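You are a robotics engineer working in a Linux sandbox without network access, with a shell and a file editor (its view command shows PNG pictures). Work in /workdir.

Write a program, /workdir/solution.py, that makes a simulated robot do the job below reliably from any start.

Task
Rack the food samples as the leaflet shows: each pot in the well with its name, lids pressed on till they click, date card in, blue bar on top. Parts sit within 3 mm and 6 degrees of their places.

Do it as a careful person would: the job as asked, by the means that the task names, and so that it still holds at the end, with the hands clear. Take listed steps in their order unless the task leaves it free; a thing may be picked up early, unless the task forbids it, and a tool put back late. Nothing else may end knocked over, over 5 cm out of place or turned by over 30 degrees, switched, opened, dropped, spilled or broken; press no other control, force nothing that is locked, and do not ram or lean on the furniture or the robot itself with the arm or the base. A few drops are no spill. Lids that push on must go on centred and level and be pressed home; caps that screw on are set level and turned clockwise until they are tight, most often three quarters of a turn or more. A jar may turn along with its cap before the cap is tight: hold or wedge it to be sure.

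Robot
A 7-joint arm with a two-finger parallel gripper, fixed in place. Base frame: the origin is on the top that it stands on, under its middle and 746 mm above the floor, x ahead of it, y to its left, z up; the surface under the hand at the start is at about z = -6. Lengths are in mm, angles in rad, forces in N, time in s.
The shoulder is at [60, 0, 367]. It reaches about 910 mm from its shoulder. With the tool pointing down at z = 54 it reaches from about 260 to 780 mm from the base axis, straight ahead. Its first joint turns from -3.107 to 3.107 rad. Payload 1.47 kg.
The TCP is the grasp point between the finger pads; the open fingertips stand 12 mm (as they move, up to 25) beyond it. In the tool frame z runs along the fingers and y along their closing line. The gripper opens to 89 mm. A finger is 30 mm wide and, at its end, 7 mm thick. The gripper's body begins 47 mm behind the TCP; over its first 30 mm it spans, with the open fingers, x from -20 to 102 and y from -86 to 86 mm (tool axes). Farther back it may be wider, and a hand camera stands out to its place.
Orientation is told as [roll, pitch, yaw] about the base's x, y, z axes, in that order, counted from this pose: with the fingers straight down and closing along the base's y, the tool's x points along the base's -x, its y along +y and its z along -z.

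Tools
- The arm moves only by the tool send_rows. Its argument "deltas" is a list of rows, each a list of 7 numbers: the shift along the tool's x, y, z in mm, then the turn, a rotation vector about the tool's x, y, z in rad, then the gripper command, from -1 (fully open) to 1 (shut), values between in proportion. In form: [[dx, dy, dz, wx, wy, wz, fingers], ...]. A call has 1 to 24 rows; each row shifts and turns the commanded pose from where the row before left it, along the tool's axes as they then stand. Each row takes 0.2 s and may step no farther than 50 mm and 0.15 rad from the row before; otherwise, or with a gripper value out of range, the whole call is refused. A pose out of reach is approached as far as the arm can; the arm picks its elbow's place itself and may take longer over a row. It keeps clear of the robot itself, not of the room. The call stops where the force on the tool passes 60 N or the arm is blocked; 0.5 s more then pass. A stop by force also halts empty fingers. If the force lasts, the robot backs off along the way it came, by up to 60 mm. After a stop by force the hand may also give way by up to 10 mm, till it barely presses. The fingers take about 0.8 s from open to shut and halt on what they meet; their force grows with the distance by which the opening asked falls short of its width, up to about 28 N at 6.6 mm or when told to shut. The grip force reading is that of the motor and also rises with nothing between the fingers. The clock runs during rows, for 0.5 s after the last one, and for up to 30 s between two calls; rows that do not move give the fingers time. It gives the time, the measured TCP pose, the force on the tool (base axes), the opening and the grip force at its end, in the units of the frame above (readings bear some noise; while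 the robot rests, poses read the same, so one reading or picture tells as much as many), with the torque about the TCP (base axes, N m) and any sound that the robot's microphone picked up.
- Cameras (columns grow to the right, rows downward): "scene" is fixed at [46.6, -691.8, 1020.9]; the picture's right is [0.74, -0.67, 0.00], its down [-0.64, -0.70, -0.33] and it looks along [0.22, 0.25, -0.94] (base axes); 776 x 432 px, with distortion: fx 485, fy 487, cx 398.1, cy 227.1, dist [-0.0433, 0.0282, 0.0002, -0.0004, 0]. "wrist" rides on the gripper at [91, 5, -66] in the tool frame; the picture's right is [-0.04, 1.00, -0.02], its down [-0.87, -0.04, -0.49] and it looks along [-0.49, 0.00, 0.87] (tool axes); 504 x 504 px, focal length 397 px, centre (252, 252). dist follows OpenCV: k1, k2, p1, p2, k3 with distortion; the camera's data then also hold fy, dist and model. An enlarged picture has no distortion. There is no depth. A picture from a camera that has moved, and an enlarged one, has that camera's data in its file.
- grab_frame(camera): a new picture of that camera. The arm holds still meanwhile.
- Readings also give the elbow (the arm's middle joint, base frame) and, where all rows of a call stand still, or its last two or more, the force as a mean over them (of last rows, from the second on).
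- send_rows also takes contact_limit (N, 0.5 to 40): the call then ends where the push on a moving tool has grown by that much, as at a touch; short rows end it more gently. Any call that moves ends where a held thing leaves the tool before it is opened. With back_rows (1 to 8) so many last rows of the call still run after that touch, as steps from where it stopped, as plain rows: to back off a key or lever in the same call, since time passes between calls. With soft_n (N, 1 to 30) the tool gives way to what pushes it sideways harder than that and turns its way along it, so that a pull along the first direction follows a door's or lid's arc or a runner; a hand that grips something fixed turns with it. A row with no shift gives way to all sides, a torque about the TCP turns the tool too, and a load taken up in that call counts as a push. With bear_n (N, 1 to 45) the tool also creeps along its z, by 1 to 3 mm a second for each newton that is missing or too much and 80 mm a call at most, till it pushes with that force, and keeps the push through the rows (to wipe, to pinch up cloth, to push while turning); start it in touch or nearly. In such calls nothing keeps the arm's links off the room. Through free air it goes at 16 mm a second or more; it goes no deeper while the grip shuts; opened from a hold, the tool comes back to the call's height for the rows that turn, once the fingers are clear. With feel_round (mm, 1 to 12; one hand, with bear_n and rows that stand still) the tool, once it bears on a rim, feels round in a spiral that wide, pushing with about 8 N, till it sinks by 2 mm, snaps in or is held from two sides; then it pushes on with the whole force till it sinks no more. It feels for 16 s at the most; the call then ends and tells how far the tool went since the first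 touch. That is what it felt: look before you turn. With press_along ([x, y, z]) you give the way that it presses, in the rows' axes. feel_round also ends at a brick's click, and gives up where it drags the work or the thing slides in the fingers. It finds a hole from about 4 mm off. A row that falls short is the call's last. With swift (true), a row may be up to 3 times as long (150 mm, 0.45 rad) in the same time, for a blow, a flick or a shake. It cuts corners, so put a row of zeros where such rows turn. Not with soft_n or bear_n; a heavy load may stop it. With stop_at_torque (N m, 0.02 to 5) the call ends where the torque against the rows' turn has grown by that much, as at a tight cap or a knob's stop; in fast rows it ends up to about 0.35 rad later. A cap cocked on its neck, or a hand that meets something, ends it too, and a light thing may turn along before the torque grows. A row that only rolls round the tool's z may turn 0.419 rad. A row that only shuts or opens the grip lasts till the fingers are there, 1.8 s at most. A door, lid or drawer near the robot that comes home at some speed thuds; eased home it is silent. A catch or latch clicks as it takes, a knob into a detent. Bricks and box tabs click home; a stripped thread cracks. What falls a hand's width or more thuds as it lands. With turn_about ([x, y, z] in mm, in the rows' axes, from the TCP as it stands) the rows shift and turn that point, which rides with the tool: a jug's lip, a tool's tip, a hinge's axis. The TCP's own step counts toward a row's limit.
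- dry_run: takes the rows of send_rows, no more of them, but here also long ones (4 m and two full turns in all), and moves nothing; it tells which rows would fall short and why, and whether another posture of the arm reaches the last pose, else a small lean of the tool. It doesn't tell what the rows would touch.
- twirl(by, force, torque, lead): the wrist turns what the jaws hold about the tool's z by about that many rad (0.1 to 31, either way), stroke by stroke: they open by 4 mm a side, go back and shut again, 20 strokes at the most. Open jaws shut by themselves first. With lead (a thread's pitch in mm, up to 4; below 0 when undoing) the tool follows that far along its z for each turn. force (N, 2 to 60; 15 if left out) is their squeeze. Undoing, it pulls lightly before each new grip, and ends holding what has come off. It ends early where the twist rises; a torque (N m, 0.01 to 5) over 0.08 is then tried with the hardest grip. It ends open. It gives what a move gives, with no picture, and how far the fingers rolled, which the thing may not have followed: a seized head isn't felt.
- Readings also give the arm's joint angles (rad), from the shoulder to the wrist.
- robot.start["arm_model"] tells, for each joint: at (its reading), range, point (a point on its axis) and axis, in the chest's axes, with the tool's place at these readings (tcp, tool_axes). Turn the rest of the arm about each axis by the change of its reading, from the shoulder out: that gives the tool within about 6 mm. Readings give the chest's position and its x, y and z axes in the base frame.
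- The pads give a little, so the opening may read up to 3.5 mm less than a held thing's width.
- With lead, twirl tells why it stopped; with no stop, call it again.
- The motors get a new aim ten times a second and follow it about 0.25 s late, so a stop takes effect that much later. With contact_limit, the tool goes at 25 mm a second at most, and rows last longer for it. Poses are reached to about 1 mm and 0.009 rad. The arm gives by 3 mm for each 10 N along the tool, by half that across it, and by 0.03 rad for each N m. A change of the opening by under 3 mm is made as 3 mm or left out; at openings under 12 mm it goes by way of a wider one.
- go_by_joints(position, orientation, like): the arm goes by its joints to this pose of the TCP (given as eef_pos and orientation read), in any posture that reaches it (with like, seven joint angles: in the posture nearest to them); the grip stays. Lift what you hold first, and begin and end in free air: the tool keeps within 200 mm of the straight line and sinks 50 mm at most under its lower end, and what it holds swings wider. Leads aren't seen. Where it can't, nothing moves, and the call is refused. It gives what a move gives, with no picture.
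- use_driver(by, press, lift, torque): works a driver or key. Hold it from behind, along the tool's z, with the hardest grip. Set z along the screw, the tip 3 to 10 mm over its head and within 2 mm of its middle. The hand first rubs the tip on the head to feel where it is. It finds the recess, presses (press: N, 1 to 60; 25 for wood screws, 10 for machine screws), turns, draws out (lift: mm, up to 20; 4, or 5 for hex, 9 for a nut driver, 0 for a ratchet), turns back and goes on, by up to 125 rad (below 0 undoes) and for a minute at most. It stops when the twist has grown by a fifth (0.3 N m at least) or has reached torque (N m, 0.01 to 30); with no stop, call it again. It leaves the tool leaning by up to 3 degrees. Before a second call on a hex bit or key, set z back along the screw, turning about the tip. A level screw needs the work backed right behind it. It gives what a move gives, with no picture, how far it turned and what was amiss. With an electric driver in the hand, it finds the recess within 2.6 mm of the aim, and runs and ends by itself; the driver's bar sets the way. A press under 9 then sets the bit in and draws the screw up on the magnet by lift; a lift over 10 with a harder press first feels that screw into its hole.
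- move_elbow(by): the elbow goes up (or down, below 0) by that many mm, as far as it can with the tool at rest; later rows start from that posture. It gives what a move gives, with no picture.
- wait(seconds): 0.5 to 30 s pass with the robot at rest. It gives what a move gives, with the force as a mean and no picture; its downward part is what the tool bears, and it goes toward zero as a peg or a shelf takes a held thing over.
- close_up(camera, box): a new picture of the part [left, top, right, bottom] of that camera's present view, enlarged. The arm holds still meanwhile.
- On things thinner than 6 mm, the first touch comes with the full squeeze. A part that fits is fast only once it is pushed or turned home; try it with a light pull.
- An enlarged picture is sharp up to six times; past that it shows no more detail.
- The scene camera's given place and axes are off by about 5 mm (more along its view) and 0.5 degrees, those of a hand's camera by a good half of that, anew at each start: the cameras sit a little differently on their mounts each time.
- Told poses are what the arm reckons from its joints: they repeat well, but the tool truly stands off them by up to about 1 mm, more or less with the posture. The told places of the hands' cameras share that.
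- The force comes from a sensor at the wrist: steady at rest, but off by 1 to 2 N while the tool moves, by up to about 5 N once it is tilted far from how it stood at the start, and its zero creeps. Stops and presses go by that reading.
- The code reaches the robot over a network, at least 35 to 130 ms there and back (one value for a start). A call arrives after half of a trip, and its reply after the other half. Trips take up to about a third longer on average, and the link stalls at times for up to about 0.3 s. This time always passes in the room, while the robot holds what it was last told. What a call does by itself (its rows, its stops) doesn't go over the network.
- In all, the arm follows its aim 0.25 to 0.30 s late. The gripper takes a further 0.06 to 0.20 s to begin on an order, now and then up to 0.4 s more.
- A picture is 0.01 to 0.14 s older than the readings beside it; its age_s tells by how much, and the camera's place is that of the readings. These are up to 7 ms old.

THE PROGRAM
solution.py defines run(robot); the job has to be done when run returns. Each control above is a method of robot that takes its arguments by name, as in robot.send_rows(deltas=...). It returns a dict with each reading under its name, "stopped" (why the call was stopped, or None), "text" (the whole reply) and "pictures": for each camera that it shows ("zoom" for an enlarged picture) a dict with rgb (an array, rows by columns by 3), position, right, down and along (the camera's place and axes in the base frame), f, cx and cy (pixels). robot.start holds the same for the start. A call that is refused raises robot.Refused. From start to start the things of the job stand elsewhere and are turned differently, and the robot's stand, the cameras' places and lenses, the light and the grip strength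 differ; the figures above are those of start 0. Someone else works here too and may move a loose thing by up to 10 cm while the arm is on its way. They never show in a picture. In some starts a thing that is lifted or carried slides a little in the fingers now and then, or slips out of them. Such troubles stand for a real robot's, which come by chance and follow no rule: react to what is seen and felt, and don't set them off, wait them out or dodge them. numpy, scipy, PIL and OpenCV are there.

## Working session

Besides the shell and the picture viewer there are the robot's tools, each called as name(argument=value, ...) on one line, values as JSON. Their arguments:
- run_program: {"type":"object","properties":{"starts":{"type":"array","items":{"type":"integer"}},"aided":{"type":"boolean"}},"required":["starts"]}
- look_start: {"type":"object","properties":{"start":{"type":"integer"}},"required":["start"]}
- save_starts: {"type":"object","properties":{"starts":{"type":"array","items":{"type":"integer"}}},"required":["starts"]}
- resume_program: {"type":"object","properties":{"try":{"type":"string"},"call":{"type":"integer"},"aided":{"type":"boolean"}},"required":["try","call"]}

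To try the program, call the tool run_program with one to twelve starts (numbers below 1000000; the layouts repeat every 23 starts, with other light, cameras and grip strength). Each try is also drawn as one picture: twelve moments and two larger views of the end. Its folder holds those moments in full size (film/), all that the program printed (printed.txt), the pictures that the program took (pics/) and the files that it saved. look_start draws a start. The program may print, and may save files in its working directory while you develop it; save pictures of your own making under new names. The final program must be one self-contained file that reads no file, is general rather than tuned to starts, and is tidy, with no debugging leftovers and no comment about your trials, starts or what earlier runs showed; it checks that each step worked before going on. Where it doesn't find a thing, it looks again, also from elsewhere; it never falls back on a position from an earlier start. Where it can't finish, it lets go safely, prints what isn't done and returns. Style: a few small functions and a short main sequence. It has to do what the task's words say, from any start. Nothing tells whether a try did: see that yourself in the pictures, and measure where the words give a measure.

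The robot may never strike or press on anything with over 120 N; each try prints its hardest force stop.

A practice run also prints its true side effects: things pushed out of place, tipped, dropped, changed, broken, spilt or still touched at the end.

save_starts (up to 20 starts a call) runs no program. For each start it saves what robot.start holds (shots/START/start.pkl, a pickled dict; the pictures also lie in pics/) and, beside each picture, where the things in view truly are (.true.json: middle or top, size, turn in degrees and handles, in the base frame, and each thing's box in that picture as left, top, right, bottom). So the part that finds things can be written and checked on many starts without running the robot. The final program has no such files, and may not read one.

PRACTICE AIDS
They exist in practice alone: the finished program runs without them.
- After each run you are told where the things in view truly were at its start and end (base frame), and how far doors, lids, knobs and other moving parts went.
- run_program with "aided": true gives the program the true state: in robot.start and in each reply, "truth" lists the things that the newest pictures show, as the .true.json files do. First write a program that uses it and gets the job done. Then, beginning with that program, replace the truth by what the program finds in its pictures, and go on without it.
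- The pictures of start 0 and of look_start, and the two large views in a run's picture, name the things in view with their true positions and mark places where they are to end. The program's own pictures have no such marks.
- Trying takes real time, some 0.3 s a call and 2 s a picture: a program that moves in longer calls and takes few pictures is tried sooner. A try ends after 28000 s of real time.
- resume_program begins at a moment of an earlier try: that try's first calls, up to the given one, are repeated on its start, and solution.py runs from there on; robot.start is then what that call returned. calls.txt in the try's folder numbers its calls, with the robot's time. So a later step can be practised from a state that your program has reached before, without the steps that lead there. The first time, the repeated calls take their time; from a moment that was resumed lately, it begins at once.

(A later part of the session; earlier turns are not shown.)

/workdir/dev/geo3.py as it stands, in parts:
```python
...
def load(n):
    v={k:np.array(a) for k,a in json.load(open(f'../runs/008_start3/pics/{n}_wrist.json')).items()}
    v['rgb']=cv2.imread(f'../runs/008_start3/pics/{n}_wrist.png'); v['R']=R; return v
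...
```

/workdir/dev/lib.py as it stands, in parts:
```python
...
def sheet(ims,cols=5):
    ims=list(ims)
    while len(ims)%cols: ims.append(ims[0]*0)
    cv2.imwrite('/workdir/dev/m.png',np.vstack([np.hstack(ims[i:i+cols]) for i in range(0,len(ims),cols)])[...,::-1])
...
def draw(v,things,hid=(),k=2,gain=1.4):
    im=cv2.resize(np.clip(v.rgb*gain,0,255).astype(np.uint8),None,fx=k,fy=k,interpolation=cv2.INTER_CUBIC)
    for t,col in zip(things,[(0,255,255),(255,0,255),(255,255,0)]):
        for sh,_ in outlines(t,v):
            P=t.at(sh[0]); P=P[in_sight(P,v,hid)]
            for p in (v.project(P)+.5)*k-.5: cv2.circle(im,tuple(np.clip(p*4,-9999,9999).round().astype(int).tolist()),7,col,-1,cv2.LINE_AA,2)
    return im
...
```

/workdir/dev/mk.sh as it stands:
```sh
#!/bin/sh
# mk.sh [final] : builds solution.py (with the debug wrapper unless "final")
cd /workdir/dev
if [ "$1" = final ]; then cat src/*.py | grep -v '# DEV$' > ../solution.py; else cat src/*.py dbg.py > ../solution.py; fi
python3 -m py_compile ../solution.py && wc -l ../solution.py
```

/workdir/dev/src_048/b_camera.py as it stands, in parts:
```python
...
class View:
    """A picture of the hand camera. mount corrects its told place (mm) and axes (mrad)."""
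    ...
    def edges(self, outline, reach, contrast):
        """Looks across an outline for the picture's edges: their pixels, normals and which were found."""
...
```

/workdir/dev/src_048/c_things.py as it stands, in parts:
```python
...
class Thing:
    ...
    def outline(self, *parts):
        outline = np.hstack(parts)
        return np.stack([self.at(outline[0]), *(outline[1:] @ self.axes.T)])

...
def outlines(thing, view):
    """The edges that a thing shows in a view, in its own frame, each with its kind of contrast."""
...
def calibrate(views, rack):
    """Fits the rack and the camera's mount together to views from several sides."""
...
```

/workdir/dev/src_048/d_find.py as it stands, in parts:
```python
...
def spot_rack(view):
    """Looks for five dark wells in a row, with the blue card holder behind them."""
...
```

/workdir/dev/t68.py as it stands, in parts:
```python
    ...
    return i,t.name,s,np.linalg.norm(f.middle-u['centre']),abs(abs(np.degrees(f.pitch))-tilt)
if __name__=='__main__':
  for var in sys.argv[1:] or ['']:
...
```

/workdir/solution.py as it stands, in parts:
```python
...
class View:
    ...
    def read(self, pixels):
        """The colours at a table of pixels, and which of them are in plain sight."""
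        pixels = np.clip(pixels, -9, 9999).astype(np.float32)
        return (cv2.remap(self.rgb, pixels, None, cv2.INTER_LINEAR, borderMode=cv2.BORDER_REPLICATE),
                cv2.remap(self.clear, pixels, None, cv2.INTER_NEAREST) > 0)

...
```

```bash
cd /workdir/dev && ./mk.sh final && python3 - <<'E'
import re,ast,collections
s=open('/workdir/solution.py').read()
t=ast.parse(s)
names=collections.Counter(re.findall(r'\b[A-Za-z_]\w*\b',s))
defs=[]
for n in ast.walk(t):
    if isinstance(n,(ast.FunctionDef,ast.ClassDef)): defs.append(n.name)
    if isinstance(n,ast.Import): defs+= [a.asname or a.name for a in n.names]
    if isinstance(n,ast.ImportFrom): defs+= [a.asname or a.name for a in n.names]
for n in t.body:
    if isinstance(n,ast.Assign):
        for x in ast.walk(n.targets[0]):
            if isinstance(x,ast.Name): defs.append(x.id)
uses=collections.Counter([n.id for n in ast.walk(t) if isinstance(n,ast.Name) and isinstance(n.ctx,ast.Load)]+[n.attr for n in ast.walk(t) if isinstance(n,ast.Attribute)])
print('unused',[d for d in defs if not uses[d]])
for f in ast.walk(t):
    if isinstance(f,ast.FunctionDef):
        st={n.id for n in ast.walk(f) if isinstance(n,ast.Name) and isinstance(n.ctx,ast.Store)}|{a.arg for a in f.args.args}
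        ld={n.id for n in ast.walk(f) if isinstance(n,ast.Name) and isinstance(n.ctx,ast.Load)}
        if st-ld-{'_','self'}: print(f.name,st-ld)
print([ (i+1,len(l)) for i,l in enumerate(s.split('\n')) if len(l)>125])
print(re.findall(r'.*(?:DEV|_err|\bL\(|truth|pickle|open\().*',s))
E
python3 smoke.py 2>&1 | tail -3
```

```text
1632 ../solution.py
unused ['run', '__init__', '__init__', '__init__']
[(258, 127), (566, 129), (795, 128), (842, 129), (966, 131), (1247, 130), (1445, 129)]
[]
Stopped: the rice is not in its place. Not done: pots, lids, date card, bar.
smoke done
```

```bash
cd /workdir/dev && awk 'length>120{print FILENAME": "length": "$0}' src/*.py | grep -v '# DEV$'
```

```text
src/a_motion.py: 121:             if self.note(self.robot.send_rows(deltas=rows[first:first + 24], **options)) or self.short_of(self.aim) > 20:
src/b_camera.py: 127:         rays = np.dstack([columns - self.picture["cx"], rows - self.picture["cy"], 0 * rows + self.picture["f"]]) @ self.axes.T
src/b_camera.py: 123:                                           for (outline, _), (pixels, normal, found, _) in zip(model(values, view), parts)])
src/c_things.py: 121:     """The silhouette of a round thing: its flanks, and the far side of an end that is in sight or else its near side."""
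src/c_things.py: 122:     """Fits a thing that rests on its foot. The card may lean either way, and it misleads the first guess at its stand."""
src/c_things.py: 129:     return max((refine(thing.nudged([0, offset + 12 * lean, 0, 0, 0, lean]), views, (*leeway, 0, leans[-1] / 2), reaches, hiding)
src/c_things.py: 123:     """Fits the card between the fingers. It is seen edge on, and the two corners of that edge tell how far it has slid."""
src/d_find.py: 121:     """Things of this kind that seem to stand on the table, in plain sight and on no known thing, each with its score."""
src/d_lost.py: 128:     """Four maps of a picture: two of its edges, and where the thing's colour and any colour are new since the earlier views."""
src/d_lost.py: 124:     changed = view.clear * np.maximum(ramp(any_step(now, old * np.median((now + 1) / (old + 1), (0, 1))), 1.5, 3.5), ~known)
src/d_lost.py: 121:     middles = middles[np.all([other.distance(middles) > (10 if other.kind == thing.kind else 3) for other in others], 0)]
src/d_lost.py: 129:             part = cv2.warpAffine(maps[view], np.c_[np.eye(2), len(kernel) // 2 - corner], np.ptp(pixels[view], 0) + len(kernel))
src/d_lost.py: 124:             scores += cv2.matchTemplate(part, kernel, cv2.TM_CCORR).T[tuple((pixels[view] - corner).T)] / (len(views) + 0.5)
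src/d_lost.py: 124:     patches = [patch for patch in patches if all(other.distance(patch) > 8 for other in others if other.kind == thing.kind)]
src/e_plan.py: 122:     return Thing(load.name, pose[:3] + hand_frame(pose) @ load.foot, pose[3] + load.yaw, load.scale, load.pitch - pose[4])
src/e_plan.py: 121:         lines = [np.linspace(-half, half, 3 + int(half / 8)) for half in (length + 0.8 * corner, breadth + 0.8 * corner)]
src/e_plan.py: 123:     costs = np.minimum(effort(grasps, things, jaws_for(thing, WIDE)), effort(grasps, things, jaws_for(thing, NARROW)) + 12)
src/e_plan.py: 131:         costs += 15 * ramp(np.linalg.norm(wrist(grasps) - wrist(vain), axis=1) + 100 * np.abs(wrap(grasps[:, 3] - vain[3])), 90, 0)
src/e_plan.py: 121:              + 25 * np.maximum((90 - room_at(places, things)) / 60, 0) ** 4 + np.linalg.norm(places - near, axis=1) / 70)
src/f_bench.py: 123:         self.arm.move(np.vstack([route(leg, self.things, width, self.load) for leg in map(sweep, stops, stops[1:])]), 48.0)
src/f_bench.py: 130:     """Measures a pot or lid however it lies, by a close look at the likeliest places, and the things that it may have knocked."""
src/f_bench.py: 125:         if (not thing.fallen and recognise(bench, thing, views) or rolls and recognise_fallen(bench, thing, views[1:], least)
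src/g_task.py: 121:     """If a lying pot is hard to get at from its sides, the fingers take it by its ends and draw it to a better place."""
src/g_task.py: 125:     sides, ends = (backed(np.array([[*pot.middle, pot.yaw + twist, pitch] for twist, pitch in product(twists, PITCHES)]), 18)
src/g_task.py: 122:     drawing = np.maximum.accumulate(effort(shifted(pose, steps), others, length + 16) + 5 * np.maximum(room[0] - room, 0))
src/g_task.py: 129:     deep, high = (refine(seat.nudged([0, 0, z - SEATS[kind][0], 0, 0, 0]), [view], (1, 1, 0, 0, 0, 0), (3, 1.5), bench.things)[1]
src/g_task.py: 124:     """If the card's middle leans out by more than the limit, the fingers stand it up and fence it in till it is at rest."""
```

run_program(starts=[200,201,202,203,204,205,206,207,208,209,210,211], aided=false)

```text
start 200: the program ran to its end; ended at 100 s after 70 calls; force stops 0; side effects: none; picture: runs/048_start200/film.png
truly, at the start (base frame, mm): sample rack middle [335.0, 397.0, 41.0], turned 16.0 degrees; stew sample pot middle [368.0, 157.0, 23.0], turned 149.0 degrees; rice sample pot middle [66.0, 255.0, 23.0], turned 6.0 degrees; peas sample pot middle [379.0, 238.0, 23.0], turned -148.0 degrees; beetroot sample pot middle [236.0, 498.0, 23.0], turned 115.0 degrees; custard sample pot middle [-8.0, 452.0, 23.0], turned 125.0 degrees; date card middle [494.0, 569.0, 56.0], turned 14.0 degrees; keeper bar middle [375.0, 294.0, 10.0], turned 12.0 degrees; pot lid middle [521.0, 192.0, 0.0], turned -34.0 degrees; pot lid middle [611.0, 280.0, 0.0], turned 77.0 degrees; pot lid middle [318.0, 536.0, 0.0], turned -156.0 degrees; pot lid middle [681.0, 499.0, 0.0], turned 4.0 degrees; pot lid middle [731.0, 417.0, 0.0], turned -150.0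 degrees; leaflet middle [277.0, 694.0, 136.0], turned 14.0 degrees; card stand middle [495.0, 566.0, 6.0], turned 14.0 degrees
truly, at the end (base frame, mm): sample rack middle [335.0, 397.0, 41.0], turned 16.0 degrees; stew sample pot middle [368.0, 157.0, 23.0], turned 149.0 degrees; rice sample pot middle [66.0, 255.0, 23.0], turned 6.0 degrees; peas sample pot middle [379.0, 238.0, 23.0], turned -148.0 degrees; beetroot sample pot middle [236.0, 498.0, 23.0], turned 115.0 degrees; custard sample pot middle [-8.0, 452.0, 23.0], turned 125.0 degrees; date card middle [494.0, 569.0, 56.0], turned 14.0 degrees; keeper bar middle [375.0, 294.0, 10.0], turned 12.0 degrees; pot lid middle [521.0, 192.0, 0.0], turned -34.0 degrees; pot lid middle [611.0, 280.0, 0.0], turned 77.0 degrees; pot lid middle [318.0, 536.0, 0.0], turned -156.0 degrees; pot lid middle [681.0, 499.0, 0.0], turned 4.0 degrees; pot lid middle [731.0, 417.0, 0.0], turned -150.0 degrees
Stopped: the rack was not found. Not done: pots, lids, date card, bar.

start 201: the program ran to its end; ended at 660 s after 428 calls; force stops 0; side effects: none; picture: runs/048_start201/film.png
truly, at the start (base frame, mm): sample rack middle [468.0, 57.0, 32.0], turned -34.0 degrees; stew sample pot middle [88.0, 273.0, 17.0], turned -129.0 degrees; rice sample pot middle [196.0, -69.0, 17.0], turned -2.0 degrees; peas sample pot middle [266.0, 36.0, 17.0], turned -57.0 degrees; beetroot sample pot middle [240.0, 228.0, 17.0], turned -84.0 degrees; custard sample pot middle [347.0, 301.0, 17.0], turned 122.0 degrees; date card middle [580.0, 200.0, 46.0], turned -49.0 degrees; keeper bar middle [425.0, -83.0, 5.0], turned -34.0 degrees; pot lid middle [681.0, -253.0, -3.0], turned 164.0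 degrees; pot lid middle [793.0, -194.0, -3.0], turned -61.0 degrees; pot lid middle [661.0, -53.0, -3.0], turned 119.0 degrees; pot lid middle [741.0, 94.0, -3.0], turned -141.0 degrees; pot lid middle [709.0, -130.0, -3.0], turned 155.0 degrees; leaflet middle [595.0, 358.0, 116.0], turned -30.0 degrees; card stand middle [582.0, 202.0, 2.0], turned -49.0 degrees
truly, at the end (base frame, mm): sample rack middle [469.0, 57.0, 32.0], turned -34.0 degrees; date card middle [491.0, 92.0, 53.0], turned -33.0 degrees; keeper bar middle [470.0, 59.0, 71.0], turned -34.0 degrees; pot lid middle [559.0, -3.0, 50.0], turned 146.0 degrees; pot lid middle [468.0, 58.0, 50.0], turned -79.0 degrees; pot lid middle [423.0, 88.0, 50.0], turned 100.0 degrees; pot lid middle [514.0, 28.0, 50.0], turned 171.0 degrees; pot lid middle [377.0, 118.0, 50.0], turned 136.0 degrees; card stand middle [582.0, 202.0, 2.0], turned -49.0 degrees; leaflet middle [595.0, 358.0, 116.0], turned -30.0 degrees

start 202: the program ran to its end; ended at 640 s after 400 calls; force stops 0; side effects: none; picture: runs/048_start202/film.png
truly, at the start (base frame, mm): sample rack middle [359.0, 291.0, 45.0], turned -98.0 degrees; stew sample pot middle [159.0, 392.0, 27.0], turned -52.0 degrees; rice sample pot middle [223.0, 503.0, 27.0], turned 63.0 degrees; peas sample pot middle [390.0, 725.0, 27.0], turned 124.0 degrees; beetroot sample pot middle [540.0, 485.0, 27.0], turned -12.0 degrees; custard sample pot middle [429.0, 562.0, 27.0], turned 179.0 degrees; date card middle [443.0, 100.0, 60.0], turned -110.0 degrees; keeper bar middle [241.0, 212.0, 14.0], turned -101.0 degrees; pot lid middle [159.0, 6.0, 5.0], turned -97.0 degrees; pot lid middle [324.0, -93.0, 5.0], turned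 -140.0 degrees; pot lid middle [474.0, 282.0, 5.0], turned 39.0 degrees; pot lid middle [338.0, 62.0, 5.0], turned -152.0 degrees; pot lid middle [128.0, 325.0, 5.0], turned -130.0 degrees; card stand middle [446.0, 99.0, 11.0], turned -110.0 degrees; leaflet middle [661.0, 285.0, 138.0], turned -101.0 degrees
truly, at the end (base frame, mm): sample rack middle [359.0, 291.0, 45.0], turned -98.0 degrees; stew sample pot middle [376.0, 412.0, 39.0], turned -45.0 degrees; rice sample pot middle [369.0, 352.0, 39.0], turned 69.0 degrees; peas sample pot middle [362.0, 291.0, 39.0], turned 145.0 degrees; beetroot sample pot middle [354.0, 231.0, 39.0], turned 25.0 degrees; custard sample pot middle [346.0, 170.0, 39.0], turned -160.0 degrees; date card middle [407.0, 284.0, 68.0], turned -98.0 degrees; keeper bar middle [360.0, 291.0, 88.0], turned -98.0 degrees; pot lid middle [346.0, 170.0, 64.0], turned 15.0 degrees; pot lid middle [376.0, 412.0, 64.0], turned -43.0 degrees; pot lid middle [354.0, 231.0, 64.0], turned 106.0 degrees; pot lid middle [362.0, 291.0, 64.0], turned 21.0 degrees; pot lid middle [369.0, 352.0, 64.0], turned -121.0 degrees; card stand middle [446.0, 99.0, 11.0], turned -110.0 degrees; leaflet middle [661.0, 285.0, 138.0], turned -101.0 degrees

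start 203: the program ran to its end; ended at 826 s after 542 calls; force stops 0; side effects: none; picture: runs/048_start203/film.png
truly, at the start (base frame, mm): sample rack middle [400.0, -133.0, 39.0], turned -47.0 degrees; stew sample pot middle [272.0, 211.0, 21.0], turned 149.0 degrees; rice sample pot middle [192.0, -309.0, 21.0], turned -8.0 degrees; peas sample pot middle [167.0, -197.0, 21.0], turned -99.0 degrees; beetroot sample pot middle [494.0, -19.0, 21.0], turned -52.0 degrees; custard sample pot middle [199.0, 31.0, 21.0], turned 47.0 degrees; date card middle [570.0, -151.0, 54.0], turned -32.0 degrees; keeper bar middle [323.0, -249.0, 8.0], turned -43.0 degrees; pot lid middle [682.0, -421.0, -1.0], turned 138.0 degrees; pot lid middle [263.0, -429.0, -1.0], turned -115.0 degrees; pot lid middle [742.0, -285.0, -1.0], turned -139.0 degrees; pot lid middle [370.0, -436.0, -1.0], turned -108.0 degrees; pot lid middle [592.0, -329.0, -1.0], turned 158.0 degrees
truly, at the end (base frame, mm): sample rack middle [400.0, -133.0, 39.0], turned -47.0 degrees; stew sample pot middle [316.0, -40.0, 33.0], turned 54.0 degrees; peas sample pot middle [400.0, -132.0, 33.0], turned 5.0 degrees; date card middle [436.0, -98.0, 62.0], turned -47.0 degrees; keeper bar middle [401.0, -132.0, 82.0], turned -47.0 degrees; pot lid middle [357.0, -87.0, 58.0], turned 121.0 degrees; pot lid middle [400.0, -132.0, 58.0], turned -102.0 degrees; pot lid middle [486.0, -223.0, 58.0], turned -125.0 degrees; pot lid middle [316.0, -40.0, 58.0], turned -93.0 degrees; pot lid middle [442.0, -177.0, 58.0], turned 142.0 degrees; card stand middle [572.0, -149.0, 4.0], turned -32.0 degrees; leaflet middle [656.0, 18.0, 133.0], turned -49.0 degrees

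start 204: the program ran to its end; ended at 664 s after 393 calls; force stops 0; side effects: none; picture: runs/048_start204/film.png
truly, at the start (base frame, mm): sample rack middle [440.0, -38.0, 44.0], turned -48.0 degrees; stew sample pot middle [178.0, 163.0, 27.0], turned 178.0 degrees; rice sample pot middle [192.0, 66.0, 27.0], turned -108.0 degrees; peas sample pot middle [262.0, 282.0, 27.0], turned -81.0 degrees; beetroot sample pot middle [313.0, 160.0, 27.0], turned -123.0 degrees; custard sample pot middle [473.0, 141.0, 27.0], turned 92.0 degrees; date card middle [614.0, -65.0, 60.0], turned -51.0 degrees; keeper bar middle [314.0, -136.0, 13.0], turned 144.0 degrees; pot lid middle [472.0, -330.0, 4.0], turned -164.0 degrees; pot lid middle [806.0, -164.0, 4.0], turned 50.0 degrees; pot lid middle [418.0, -409.0, 4.0], turned -118.0 degrees; pot lid middle [657.0, -353.0, 4.0], turned -152.0 degrees; pot lid middle [683.0, -241.0, 4.0], turned -27.0 degrees; leaflet middle [683.0, 151.0, 138.0], turned -52.0 degrees; card stand middle [616.0, -63.0, 10.0], turned -51.0 degrees
truly, at the end (base frame, mm): sample rack middle [440.0, -38.0, 44.0], turned -48.0 degrees; stew sample pot middle [359.0, 54.0, 39.0], turned -58.0 degrees; peas sample pot middle [441.0, -36.0, 39.0], turned 171.0 degrees; beetroot sample pot middle [484.0, -82.0, 39.0], turned 125.0 degrees; custard sample pot middle [525.0, -128.0, 39.0], turned 45.0 degrees; date card middle [476.0, -4.0, 67.0], turned -48.0 degrees; keeper bar middle [440.0, -36.0, 88.0], turned 132.0 degrees; pot lid middle [359.0, 54.0, 64.0], turned -152.0 degrees; pot lid middle [525.0, -128.0, 64.0], turned 107.0 degrees; pot lid middle [484.0, -82.0, 64.0], turned -121.0 degrees;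 pot lid middle [401.0, 10.0, 64.0], turned -170.0 degrees; pot lid middle [441.0, -36.0, 64.0], turned -61.0 degrees; card stand middle [616.0, -63.0, 10.0], turned -51.0 degrees; leaflet middle [683.0, 151.0, 138.0], turned -52.0 degrees

start 205: the program ran to its end; ended at 627 s after 404 calls; force stops 0; side effects: none; picture: runs/048_start205/film.png
truly, at the start (base frame, mm): sample rack middle [141.0, -383.0, 41.0], turned -95.0 degrees; stew sample pot middle [304.0, -363.0, 25.0], turned 144.0 degrees; rice sample pot middle [-32.0, -338.0, 25.0], turned -26.0 degrees; beetroot sample pot middle [153.0, 24.0, 25.0], turned 83.0 degrees; custard sample pot middle [306.0, -244.0, 25.0], turned 88.0 degrees; date card middle [282.0, -516.0, 55.0], turned -116.0 degrees; keeper bar middle [38.0, -354.0, 13.0], turned -92.0 degrees; pot lid middle [-90.0, -530.0, 5.0], turned 101.0 degrees; pot lid middle [154.0, -624.0, 5.0], turned 57.0 degrees; pot lid middle [-47.0, -687.0, 5.0], turned 87.0 degrees; pot lid middle [126.0, -710.0, 5.0], turned -144.0 degrees; pot lid middle [52.0, -596.0, 5.0], turned -63.0 degrees; card stand middle [284.0, -517.0, 10.0], turned -116.0 degrees; leaflet middle [458.0, -261.0, 125.0], turned -88.0 degrees
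truly, at the end (base frame, mm): sample rack middle [141.0, -383.0, 41.0], turned -95.0 degrees; date card middle [185.0, -386.0, 62.0], turned -95.0 degrees; keeper bar middle [142.0, -384.0, 80.0], turned -95.0 degrees; pot lid middle [148.0, -330.0, 59.0], turned 111.0 degrees; pot lid middle [134.0, -493.0, 59.0], turned 36.0 degrees; pot lid middle [137.0, -437.0, 59.0], turned 97.0 degrees; pot lid middle [152.0, -274.0, 59.0], turned 61.0 degrees; pot lid middle [143.0, -382.0, 59.0], turned -69.0 degrees; card stand middle [284.0, -517.0, 10.0], turned -116.0 degrees; leaflet middle [458.0, -261.0, 125.0], turned -88.0 degrees

start 206: the program ran to its end; ended at 869 s after 544 calls; force stops 0; side effects: none; picture: runs/048_start206/film.png
truly, at the start (base frame, mm): sample rack middle [558.0, -162.0, 38.0], turned -180.0 degrees; stew sample pot middle [828.0, 4.0, 20.0], turned -167.0 degrees; rice sample pot middle [609.0, -269.0, 20.0], turned 152.0 degrees; peas sample pot middle [721.0, 76.0, 20.0], turned -11.0 degrees; beetroot sample pot middle [830.0, -143.0, 20.0], turned -114.0 degrees; custard sample pot middle [848.0, -306.0, 20.0], turned 135.0 degrees; date card middle [443.0, -298.0, 53.0], turned -170.0 degrees; keeper bar middle [493.0, -24.0, 7.0], turned -164.0 degrees; pot lid middle [413.0, 56.0, -2.0], turned -111.0 degrees; pot lid middle [237.0, -387.0, -2.0], turned -95.0 degrees; pot lid middle [276.0, 52.0, -2.0], turned -32.0 degrees; pot lid middle [266.0, -142.0, -2.0], turned 6.0 degrees; pot lid middle [196.0, -147.0, -2.0], turned 166.0 degrees
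truly, at the end (base frame, mm): sample rack middle [558.0, -162.0, 38.0], turned -180.0 degrees; stew sample pot middle [680.0, -164.0, 32.0], turned -166.0 degrees; rice sample pot middle [618.0, -162.0, 32.0], turned 98.0 degrees; peas sample pot middle [556.0, -164.0, 32.0], turned -14.0 degrees; beetroot sample pot middle [495.0, -164.0, 32.0], turned -123.0 degrees; custard sample pot middle [433.0, -164.0, 32.0], turned -58.0 degrees; date card middle [558.0, -212.0, 61.0], turned -179.0 degrees; keeper bar middle [557.0, -164.0, 81.0], turned -180.0 degrees; pot lid middle [680.0, -164.0, 57.0], turned -131.0 degrees; pot lid middle [556.0, -164.0, 57.0], turned -35.0 degrees; pot lid middle [618.0, -162.0, 57.0], turned -16.0 degrees; pot lid middle [433.0, -164.0, 57.0], turned 53.0 degrees; pot lid middle [495.0, -164.0, 57.0], turned 60.0 degrees; leaflet middle [557.0, -422.0, 132.0], turned -169.0 degrees; card stand middle [443.0, -296.0, 3.0], turned -170.0 degrees

start 207: the program ran to its end; ended at 921 s after 607 calls; force stops 0; side effects: none; picture: runs/048_start207/film.png
truly, at the start (base frame, mm): sample rack middle [253.0, -333.0, 40.0], turned -79.0 degrees; stew sample pot middle [359.0, -131.0, 23.0], turned 37.0 degrees; rice sample pot middle [192.0, -103.0, 23.0], turned -99.0 degrees; peas sample pot middle [352.0, -231.0, 23.0], turned -46.0 degrees; beetroot sample pot middle [26.0, -331.0, 23.0], turned -102.0 degrees; custard sample pot middle [426.0, 1.0, 23.0], turned 34.0 degrees; date card middle [412.0, -461.0, 55.0], turned -103.0 degrees; keeper bar middle [115.0, -350.0, 10.0], turned -77.0 degrees; pot lid middle [46.0, -435.0, 1.0], turned -53.0 degrees; pot lid middle [331.0, -614.0,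 1.0], turned -14.0 degrees; pot lid middle [126.0, -572.0, 1.0], turned -23.0 degrees; pot lid middle [434.0, -730.0, 1.0], turned -56.0 degrees; pot lid middle [111.0, -724.0, 1.0], turned 114.0 degrees
truly, at the end (base frame, mm): sample rack middle [253.0, -333.0, 40.0], turned -79.0 degrees; custard sample pot middle [277.0, -449.0, 34.0], turned -43.0 degrees; date card middle [300.0, -323.0, 62.0], turned -79.0 degrees; keeper bar middle [255.0, -333.0, 82.0], turned -79.0 degrees; pot lid middle [255.0, -332.0, 59.0], turned 14.0 degrees; pot lid middle [233.0, -216.0, 59.0], turned -32.0 degrees; pot lid middle [266.0, -390.0, 59.0], turned -12.0 degrees; pot lid middle [277.0, -449.0, 59.0], turned 24.0 degrees; pot lid middle [243.0, -273.0, 59.0], turned 125.0 degrees; card stand middle [409.0, -460.0, 6.0], turned -103.0 degrees; leaflet middle [560.0, -321.0, 131.0], turned -86.0 degrees

start 208: the program ran to its end; ended at 826 s after 521 calls; force stops 0; side effects: none; picture: runs/048_start208/film.png
truly, at the start (base frame, mm): sample rack middle [294.0, 355.0, 36.0], turned 6.0 degrees; stew sample pot middle [236.0, 512.0, 19.0], turned 119.0 degrees; rice sample pot middle [-163.0, 350.0, 19.0], turned 47.0 degrees; peas sample pot middle [66.0, 283.0, 19.0], turned -46.0 degrees; beetroot sample pot middle [310.0, 115.0, 19.0], turned 87.0 degrees; custard sample pot middle [-25.0, 351.0, 19.0], turned 128.0 degrees; date card middle [343.0, 503.0, 51.0], turned 32.0 degrees; keeper bar middle [266.0, 237.0, 7.0], turned -2.0 degrees; pot lid middle [405.0, 115.0, -2.0], turned -101.0 degrees; pot lid middle [508.0, 412.0, -2.0], turned 46.0 degrees; pot lid middle [570.0, 283.0, -2.0], turned -96.0 degrees;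 pot lid middle [539.0, 515.0, -2.0], turned 88.0 degrees; pot lid middle [662.0, 390.0, -2.0], turned -147.0 degrees; card stand middle [342.0, 505.0, 3.0], turned 32.0 degrees; leaflet middle [140.0, 641.0, 125.0], turned 11.0 degrees
truly, at the end (base frame, mm): sample rack middle [294.0, 355.0, 36.0], turned 6.0 degrees; stew sample pot middle [178.0, 345.0, 31.0], turned 82.0 degrees; rice sample pot middle [236.0, 350.0, 31.0], turned -82.0 degrees; peas sample pot middle [293.0, 356.0, 31.0], turned -128.0 degrees; beetroot sample pot middle [351.0, 362.0, 31.0], turned 63.0 degrees; custard sample pot middle [410.0, 368.0, 31.0], turned 26.0 degrees; date card middle [288.0, 401.0, 58.0], turned 6.0 degrees; keeper bar middle [294.0, 357.0, 77.0], turned 6.0 degrees; pot lid middle [410.0, 368.0, 55.0], turned -110.0 degrees; pot lid middle [236.0, 350.0, 55.0], turned 37.0 degrees; pot lid middle [351.0, 362.0, 55.0], turned -120.0 degrees; pot lid middle [293.0, 356.0, 55.0], turned 49.0 degrees; pot lid middle [178.0, 345.0, 55.0], turned -171.0 degrees; card stand middle [342.0, 505.0, 3.0], turned 32.0 degrees; leaflet middle [140.0, 641.0, 125.0], turned 11.0 degrees

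start 209: the program ran to its end; ended at 1605 s after 1098 calls; force stops 0; side effects: none; picture: runs/048_start209/film.png
truly, at the start (base frame, mm): sample rack middle [202.0, -401.0, 40.0], turned -92.0 degrees; stew sample pot middle [75.0, -154.0, 23.0], turned -6.0 degrees; rice sample pot middle [345.0, -162.0, 23.0], turned 45.0 degrees; peas sample pot middle [315.0, -300.0, 23.0], turned -69.0 degrees; beetroot sample pot middle [108.0, -248.0, 23.0], turned -74.0 degrees; custard sample pot middle [201.0, -103.0, 23.0], turned -81.0 degrees; date card middle [321.0, -550.0, 55.0], turned -94.0 degrees; keeper bar middle [11.0, -497.0, 10.0], turned -106.0 degrees; pot lid middle [280.0, -643.0, 1.0], turned -123.0 degrees; pot lid middle [147.0, -764.0, 1.0], turned 53.0 degrees; pot lid middle [54.0, -625.0, 1.0], turned 96.0 degrees; pot lid middle [346.0, -720.0, 1.0], turned -61.0 degrees; pot lid middle [343.0, -391.0, 1.0], turned 61.0 degrees; card stand middle [319.0, -550.0, 6.0], turned -94.0 degrees; leaflet middle [501.0, -297.0, 131.0], turned -98.0 degrees
truly, at the end (base frame, mm): sample rack middle [202.0, -401.0, 40.0], turned -92.0 degrees; stew sample pot middle [208.0, -281.0, 34.0], turned -67.0 degrees; rice sample pot middle [207.0, -342.0, 34.0], turned -8.0 degrees; peas sample pot middle [204.0, -402.0, 34.0], turned -116.0 degrees; beetroot sample pot middle [201.0, -460.0, 34.0], turned -91.0 degrees; custard sample pot middle [146.0, -88.0, 15.0], turned -121.0 degrees; date card middle [321.0, -550.0, 55.0], turned -94.0 degrees; keeper bar middle [11.0, -497.0, 10.0], turned -106.0 degrees; pot lid middle [280.0, -643.0, 1.0], turned -123.0 degrees; pot lid middle [147.0, -764.0, 1.0], turned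 53.0 degrees; pot lid middle [54.0, -625.0, 1.0], turned 96.0 degrees; pot lid middle [346.0, -720.0, 1.0], turned -61.0 degrees; pot lid middle [343.0, -391.0, 1.0], turned 61.0 degrees; leaflet middle [501.0, -297.0, 131.0], turned -98.0 degrees
Stopped: the custard is not in its place. Not done: pots, lids, date card, bar.

start 210: the program ran to its end; ended at 690 s after 437 calls; force stops 0; side effects: none; picture: runs/048_start210/film.png
truly, at the start (base frame, mm): sample rack middle [456.0, -108.0, 39.0], turned -46.0 degrees; stew sample pot middle [447.0, 88.0, 22.0], turned -95.0 degrees; rice sample pot middle [260.0, 178.0, 22.0], turned 22.0 degrees; peas sample pot middle [223.0, -158.0, 22.0], turned 110.0 degrees; beetroot sample pot middle [329.0, 150.0, 22.0], turned 142.0 degrees; custard sample pot middle [236.0, -22.0, 22.0], turned -62.0 degrees; date card middle [621.0, -94.0, 53.0], turned -40.0 degrees; keeper bar middle [396.0, -187.0, 9.0], turned -45.0 degrees; pot lid middle [311.0, -211.0, 0.0], turned 97.0 degrees; pot lid middle [341.0, -335.0, 0.0], turned 78.0 degrees; pot lid middle [515.0, -366.0, 0.0], turned -150.0 degrees; pot lid middle [681.0, -372.0, 0.0], turned 87.0 degrees; pot lid middle [604.0, -424.0, 0.0], turned -155.0 degrees
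truly, at the end (base frame, mm): sample rack middle [456.0, -108.0, 39.0], turned -46.0 degrees; stew sample pot middle [376.0, -19.0, 33.0], turned -125.0 degrees; rice sample pot middle [417.0, -64.0, 33.0], turned -24.0 degrees; peas sample pot middle [457.0, -106.0, 33.0], turned 108.0 degrees; beetroot sample pot middle [498.0, -149.0, 33.0], turned 64.0 degrees; custard sample pot middle [539.0, -192.0, 33.0], turned -81.0 degrees; date card middle [491.0, -74.0, 61.0], turned -46.0 degrees; keeper bar middle [458.0, -106.0, 81.0], turned -46.0 degrees; pot lid middle [539.0, -192.0, 58.0], turned 36.0 degrees; pot lid middle [457.0, -106.0, 58.0], turned 76.0 degrees; pot lid middle [417.0, -64.0, 58.0], turned -136.0 degrees; pot lid middle [376.0, -19.0, 58.0], turned 57.0 degrees; pot lid middle [498.0, -149.0, 58.0], turned -156.0 degrees; card stand middle [623.0, -92.0, 5.0], turned -40.0 degrees; leaflet middle [647.0, 106.0, 129.0], turned -46.0 degrees

start 211: the program ran to its end; ended at 775 s after 530 calls; force stops 0; side effects: none; picture: runs/048_start211/film.png
truly, at the start (base frame, mm): sample rack middle [327.0, -359.0, 43.0], turned -87.0 degrees; stew sample pot middle [229.0, -58.0, 27.0], turned -132.0 degrees; rice sample pot middle [150.0, -342.0, 27.0], turned -62.0 degrees; peas sample pot middle [401.0, -66.0, 27.0], turned 85.0 degrees; beetroot sample pot middle [475.0, -236.0, 27.0], turned 18.0 degrees; custard sample pot middle [532.0, -45.0, 27.0], turned 148.0 degrees; date card middle [470.0, -372.0, 58.0], turned -81.0 degrees; keeper bar middle [90.0, -404.0, 14.0], turned -93.0 degrees; pot lid middle [452.0, -505.0, 6.0], turned 72.0 degrees; pot lid middle [390.0, -692.0, 6.0], turned -29.0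 degrees; pot lid middle [216.0, -705.0, 6.0], turned 169.0 degrees; pot lid middle [207.0, -631.0, 6.0], turned -100.0 degrees; pot lid middle [432.0, -572.0, 6.0], turned -106.0 degrees; leaflet middle [621.0, -324.0, 131.0], turned -90.0 degrees
truly, at the end (base frame, mm): sample rack middle [327.0, -359.0, 43.0], turned -87.0 degrees; stew sample pot middle [324.0, -243.0, 38.0], turned 78.0 degrees; rice sample pot middle [325.0, -300.0, 38.0], turned -75.0 degrees; peas sample pot middle [328.0, -358.0, 38.0], turned 17.0 degrees; beetroot sample pot middle [330.0, -416.0, 38.0], turned -46.0 degrees; custard sample pot middle [333.0, -473.0, 38.0], turned 1.0 degrees; date card middle [373.0, -356.0, 65.0], turned -87.0 degrees; keeper bar middle [329.0, -359.0, 84.0], turned -87.0 degrees; pot lid middle [330.0, -416.0, 62.0], turned 35.0 degrees; pot lid middle [324.0, -243.0, 62.0], turned -56.0 degrees; pot lid middle [325.0, -300.0, 62.0], turned 156.0 degrees; pot lid middle [333.0, -473.0, 62.0], turned -113.0 degrees; pot lid middle [328.0, -358.0, 62.0], turned -103.0 degrees; card stand middle [473.0, -372.0, 11.0], turned -81.0 degrees; leaflet middle [621.0, -324.0, 131.0], turned -90.0 degrees
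```

```bash
cd /workdir; ls runs/048_start200 runs/048_start200/pics | head -70; cut -c1-170 runs/048_start200/calls.txt | head -75
```

```text
runs/048_start200:
calls.txt
film
film.png
pics
printed.txt
solution.py

runs/048_start200/pics:
000_scene.json
000_scene.png
000_wrist.json
000_wrist.png
004_wrist.json
004_wrist.png
008_wrist.json
008_wrist.png
011_wrist.json
011_wrist.png
015_wrist.json
015_wrist.png
018_wrist.json
018_wrist.png
022_wrist.json
022_wrist.png
025_wrist.json
025_wrist.png
030_wrist.json
030_wrist.png
034_wrist.json
034_wrist.png
037_wrist.json
037_wrist.png
041_wrist.json
041_wrist.png
044_wrist.json
044_wrist.png
048_wrist.json
048_wrist.png
051_wrist.json
051_wrist.png
056_wrist.json
056_wrist.png
060_wrist.json
060_wrist.png
063_wrist.json
063_wrist.png
067_wrist.json
067_wrist.png
071_wrist.json
071_wrist.png
074_wrist.json
074_wrist.png
078_wrist.json
078_wrist.png
081_wrist.json
081_wrist.png
1 1.0 s send_rows
2 3.9 s go_by_joints
3 4.7 s send_rows
4 4.8 s grab_frame
5 6.0 s go_by_joints
6 6.9 s send_rows
7 7.0 s grab_frame
8 8.6 s go_by_joints
9 9.4 s send_rows
10 9.5 s grab_frame
11 13.3 s go_by_joints
12 14.2 s send_rows
13 14.2 s grab_frame
14 16.7 s go_by_joints
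15 17.5 s send_rows
16 17.6 s grab_frame
17 19.9 s go_by_joints
18 20.7 s send_rows
19 20.8 s grab_frame
20 23.2 s go_by_joints
21 24.0 s send_rows
22 24.1 s grab_frame
23 33.4 s send_rows
24 35.0 s go_by_joints
25 35.9 s send_rows
26 36.0 s grab_frame
27 38.0 s go_by_joints
28 39.7 s send_rows
29 39.8 s grab_frame
30 41.4 s go_by_joints
31 42.3 s send_rows
32 42.4 s grab_frame
33 46.1 s go_by_joints
34 47.0 s send_rows
35 47.0 s grab_frame
36 49.5 s go_by_joints
37 50.3 s send_rows
38 50.4 s grab_frame
39 52.7 s go_by_joints
40 53.5 s send_rows
41 53.6 s grab_frame
42 56.0 s go_by_joints
43 56.8 s send_rows
44 56.9 s grab_frame
45 66.1 s send_rows
46 68.7 s go_by_joints
47 70.4 s send_rows
48 70.5 s grab_frame
49 72.9 s go_by_joints
50 73.8 s send_rows
51 73.9 s grab_frame
52 76.7 s go_by_joints
53 77.6 s send_rows
54 77.7 s grab_frame
55 79.9 s go_by_joints
56 81.6 s send_rows
57 81.7 s grab_frame
58 83.9 s go_by_joints
59 85.5 s send_rows
60 85.6 s grab_frame
61 87.2 s go_by_joints
62 88.0 s send_rows
63 88.1 s grab_frame
64 90.2 s go_by_joints
65 91.8 s send_rows
66 92.0 s grab_frame
67 94.1 s go_by_joints
68 95.0 s send_rows
69 95.1 s grab_frame
70 100.2 s send_rows
```

View /workdir/runs/048_start200/film.png

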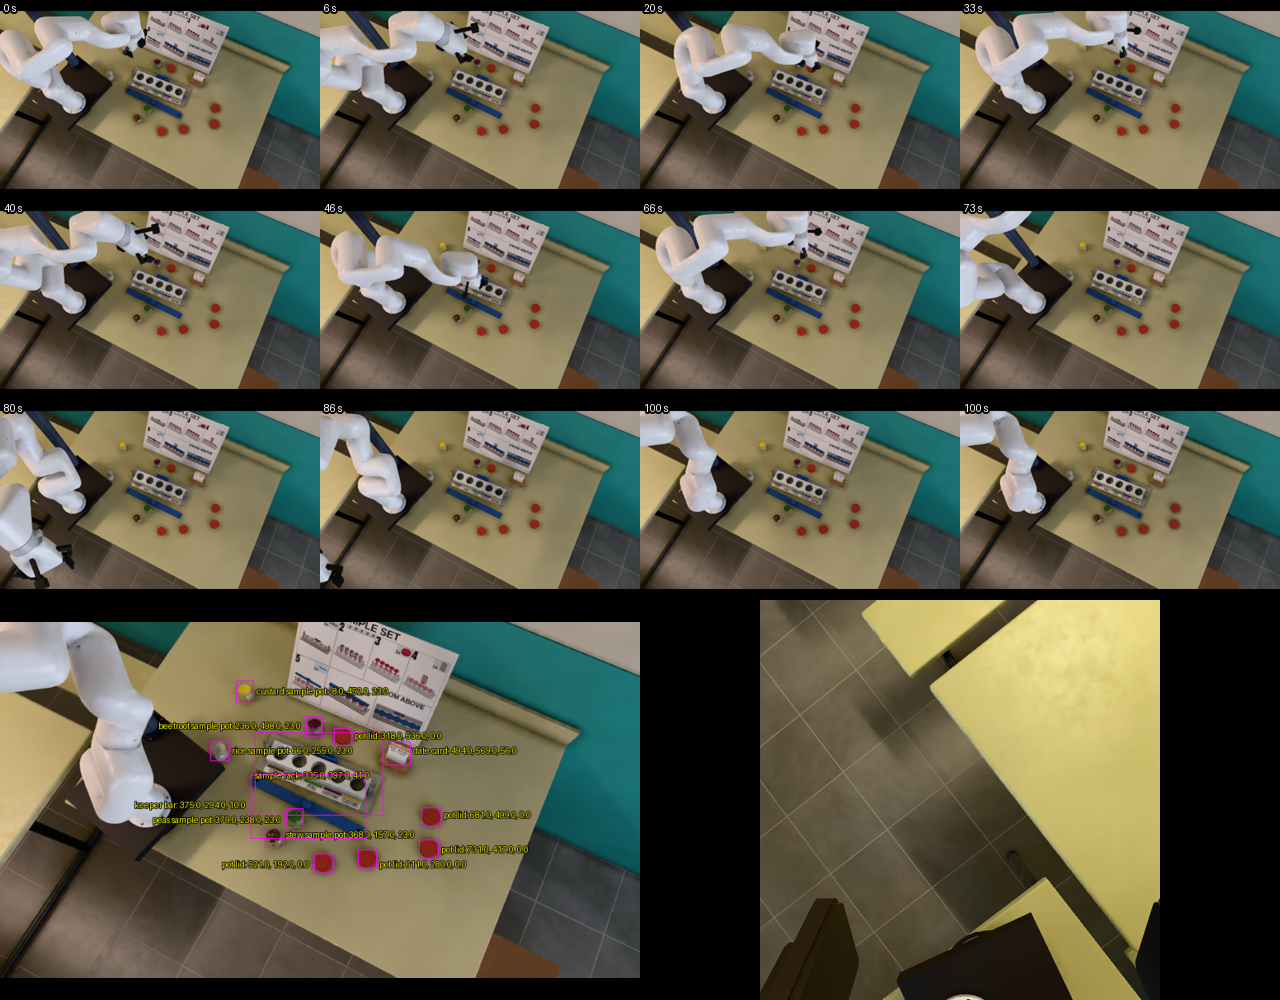

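```bash
cd /workdir/dev && cat lib.py | head -50; cat ../runs/048_start200/pics/008_wrist.json | head -c 900
```

```text
import glob, pickle, time, sys, os
exec(''.join(open(f).read() for f in sorted(glob.glob('/workdir/dev/src/*.py'))))
np.set_printoptions(suppress=True, precision=2, linewidth=200)
def mkview(p, mount=np.zeros(6), white=1.0):
    v = View(dict(p, tcp=p['at']), p['axes'], p['opening'], mount, white); v.tag = p.get('tag'); return v
def datasets(pat='01[01]_*'):
    for f in sorted(glob.glob(f'/workdir/runs/{pat}/views.pkl')):
        yield (f.split('/')[-2],) + pickle.load(open(f, 'rb'))
def calibrated():
    cal=pickle.load(open('/workdir/dev/cal.pkl','rb'))
    for name,pics,known in datasets():
        foot,yaw,s,m=cal[name]; rack=Thing('rack',foot,yaw,s); w=white_of(mkview(pics[1],m),rack)
        yield name,[mkview(p,m,w) for p in pics],known,rack
ROBOT=Thing('robot',np.zeros(3))
def overlay(v,things,W=200,out=330,gain=1.3):
    c=v.project(things[0].at([0,0,SOLIDS[things[0].kind][0][6]/2])); k=out/W
    im=cv2.warpAffine(np.clip(v.rgb*gain,0,255).astype(np.uint8),np.c_[np.eye(2)*k,out/2-k*c],(out,out),flags=cv2.INTER_CUBIC)
    for t,col in zip(things,[(0,255,255),(255,0,255),(255,255,0)]):
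        for sh,_ in outlines(t,v):
            for p in (v.project(t.outline(sh)[0])-c)*k+out/2: cv2.circle(im,tuple(np.clip(p*4,-9999,9999).round().astype(int).tolist()),4,col,-1,cv2.LINE_AA,2)
    return im
def sheet(ims,cols=5):
    ims=list(ims)
    while len(ims)%cols: ims.append(ims[0]*0)
    cv2.imwrite('/workdir/dev/m.png',np.vstack([np.hstack(ims[i:i+cols]) for i in range(0,len(ims),cols)])[...,::-1])
def looks(run):
    out=[]
    for p in pickle.load(open(f'/workdir/runs/{run}/looks.pkl','rb')):
        p['rgb']=cv2.imdecode(p['png'],1); v=mkview(p,p['mount'],p['white']); v.p=p
        v.things=[Thing(**t) for t in p['things']]; v.load=p['load'] and Thing(**p['load']); v.rack=next((t for t in v.things if t.name=='rack'),None); out.append(v)
    return out
def true_of(v,t):
    key={'card':'date'}.get(t.name,t.name); h=max(b[6] for b in SOLIDS[t.kind])/2
    u=min((u for u in v.p['truth'] if key in u['name']),key=lambda u:np.linalg.norm(t.at([0,0,h])-u['centre']))
    return Thing(t.name,np.array(u['centre'])-h*t.scale*UP,t.yaw,t.scale),u
def draw(v,things,hid=(),k=2,gain=1.4):
    im=cv2.resize(np.clip(v.rgb*gain,0,255).astype(np.uint8),None,fx=k,fy=k,interpolation=cv2.INTER_CUBIC)
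    for t,col in zip(things,[(0,255,255),(255,0,255),(255,255,0)]):
        for sh,_ in outlines(t,v):
            P=t.at(sh[0]); P=P[in_sight(P,v,hid)]
            for p in (v.project(P)+.5)*k-.5: cv2.circle(im,tuple(np.clip(p*4,-9999,9999).round().astype(int).tolist()),7,col,-1,cv2.LINE_AA,2)
    return im
def surveys(pat='*'):
    """names of all recorded surveys"""
    return [f.split('/')[-2] for f in sorted(glob.glob(f'/workdir/runs/{pat}/looks.pkl'))]
def survey_of(run):
    L=looks(run); i=([i for i,v in enumerate(L) if len(v.things)>14]+[len(L)])[0]
    T={}
    for v in L[:i]:
        for u in v.p['truth']: T[(u['name'],*u['centre'])]=u
{"position": [354.6, 371.3, 649.1], "right": [0.8024, -0.5952, -0.0428], "down": [-0.5957, -0.8032, 0.0013], "along": [-0.0352, 0.0245, -0.9991], "f": 459.7, "cx": 252.0, "cy": 252.0, "age_s": 0.026}
```

```bash
cd /workdir/dev && cat > t80.py <<'E'
import lib,json
from lib import *
def picviews(run,opening=88.9):
    fs=sorted(glob.glob(f'/workdir/runs/{run}/pics/*_wrist.json'),key=lambda f:int(os.path.basename(f).split('_')[0])); out=[]
    C=np.array([[-0.04,1,-0.02],[-0.87,-0.04,-0.49],[-0.49,0,0.87]]).T
    for f in fs[1:]:
        p={k:np.array(v) if isinstance(v,list) else v for k,v in json.load(open(f)).items()}; p['rgb']=cv2.imread(f[:-4]+'png')[...,::-1]
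        A=Rotation.from_matrix(np.stack([p[k] for k in('right','down','along')],1)@C.T).as_matrix()
        v=View(dict(p,tcp=p['position']-A@[91,5,-66]),A,opening,np.zeros(6),1.0); v.f=f; out.append(v)
    return out
if __name__=='__main__':
    V=picviews('048_start200')
    for i in (0,7):
        r=spot_rack(V[i]); print(r.foot,r.yaw,r.scale); vs=V[i+1:i+7]
        r,m,match=calibrate(vs,r); print(r.foot,np.degrees(r.yaw),r.scale,m,match)
        for v in vs:
            print([ (int(e[2].sum()),int(e[3].sum())) for sh,c in outlines(r,v)[:3] for e in [v.edges(r.outline(sh),1.5,c)]])
    sheet([draw(v,[r],k=1) for v in vs],3)
E
python3 t80.py
```

```text
[332.67 386.41  -8.56] 0.27609701939543646 1.075204263977163
[333.49 399.27  -0.78] 18.9026280054322 1.0665716062558677 [  4.53 -10.87   1.16  -3.06  19.93 -46.33] 0.6686550976138829
[(42, 180), (19, 30), (78, 104)]
[(57, 180), (0, 30), (63, 104)]
[(180, 180), (30, 30), (102, 102)]
[(175, 175), (30, 30), (92, 92)]
[(175, 175), (30, 30), (91, 92)]
[(180, 180), (30, 30), (100, 100)]
[337.94 386.03  -8.84] 0.27392810215343 1.0835010083964827
[333.6  399.23  -5.  ] 17.990584087079547 1.0780233359584805 [  8.37 -10.38   2.52 -10.88  19.41 -29.19] 0.6127292340884574
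[(50, 180), (22, 30), (79, 104)]
[(60, 180), (1, 30), (63, 104)]
[(170, 180), (28, 30), (75, 103)]
[(163, 180), (30, 30), (84, 92)]
[(180, 180), (30, 30), (88, 92)]
[(156, 180), (30, 30), (86, 98)]
```

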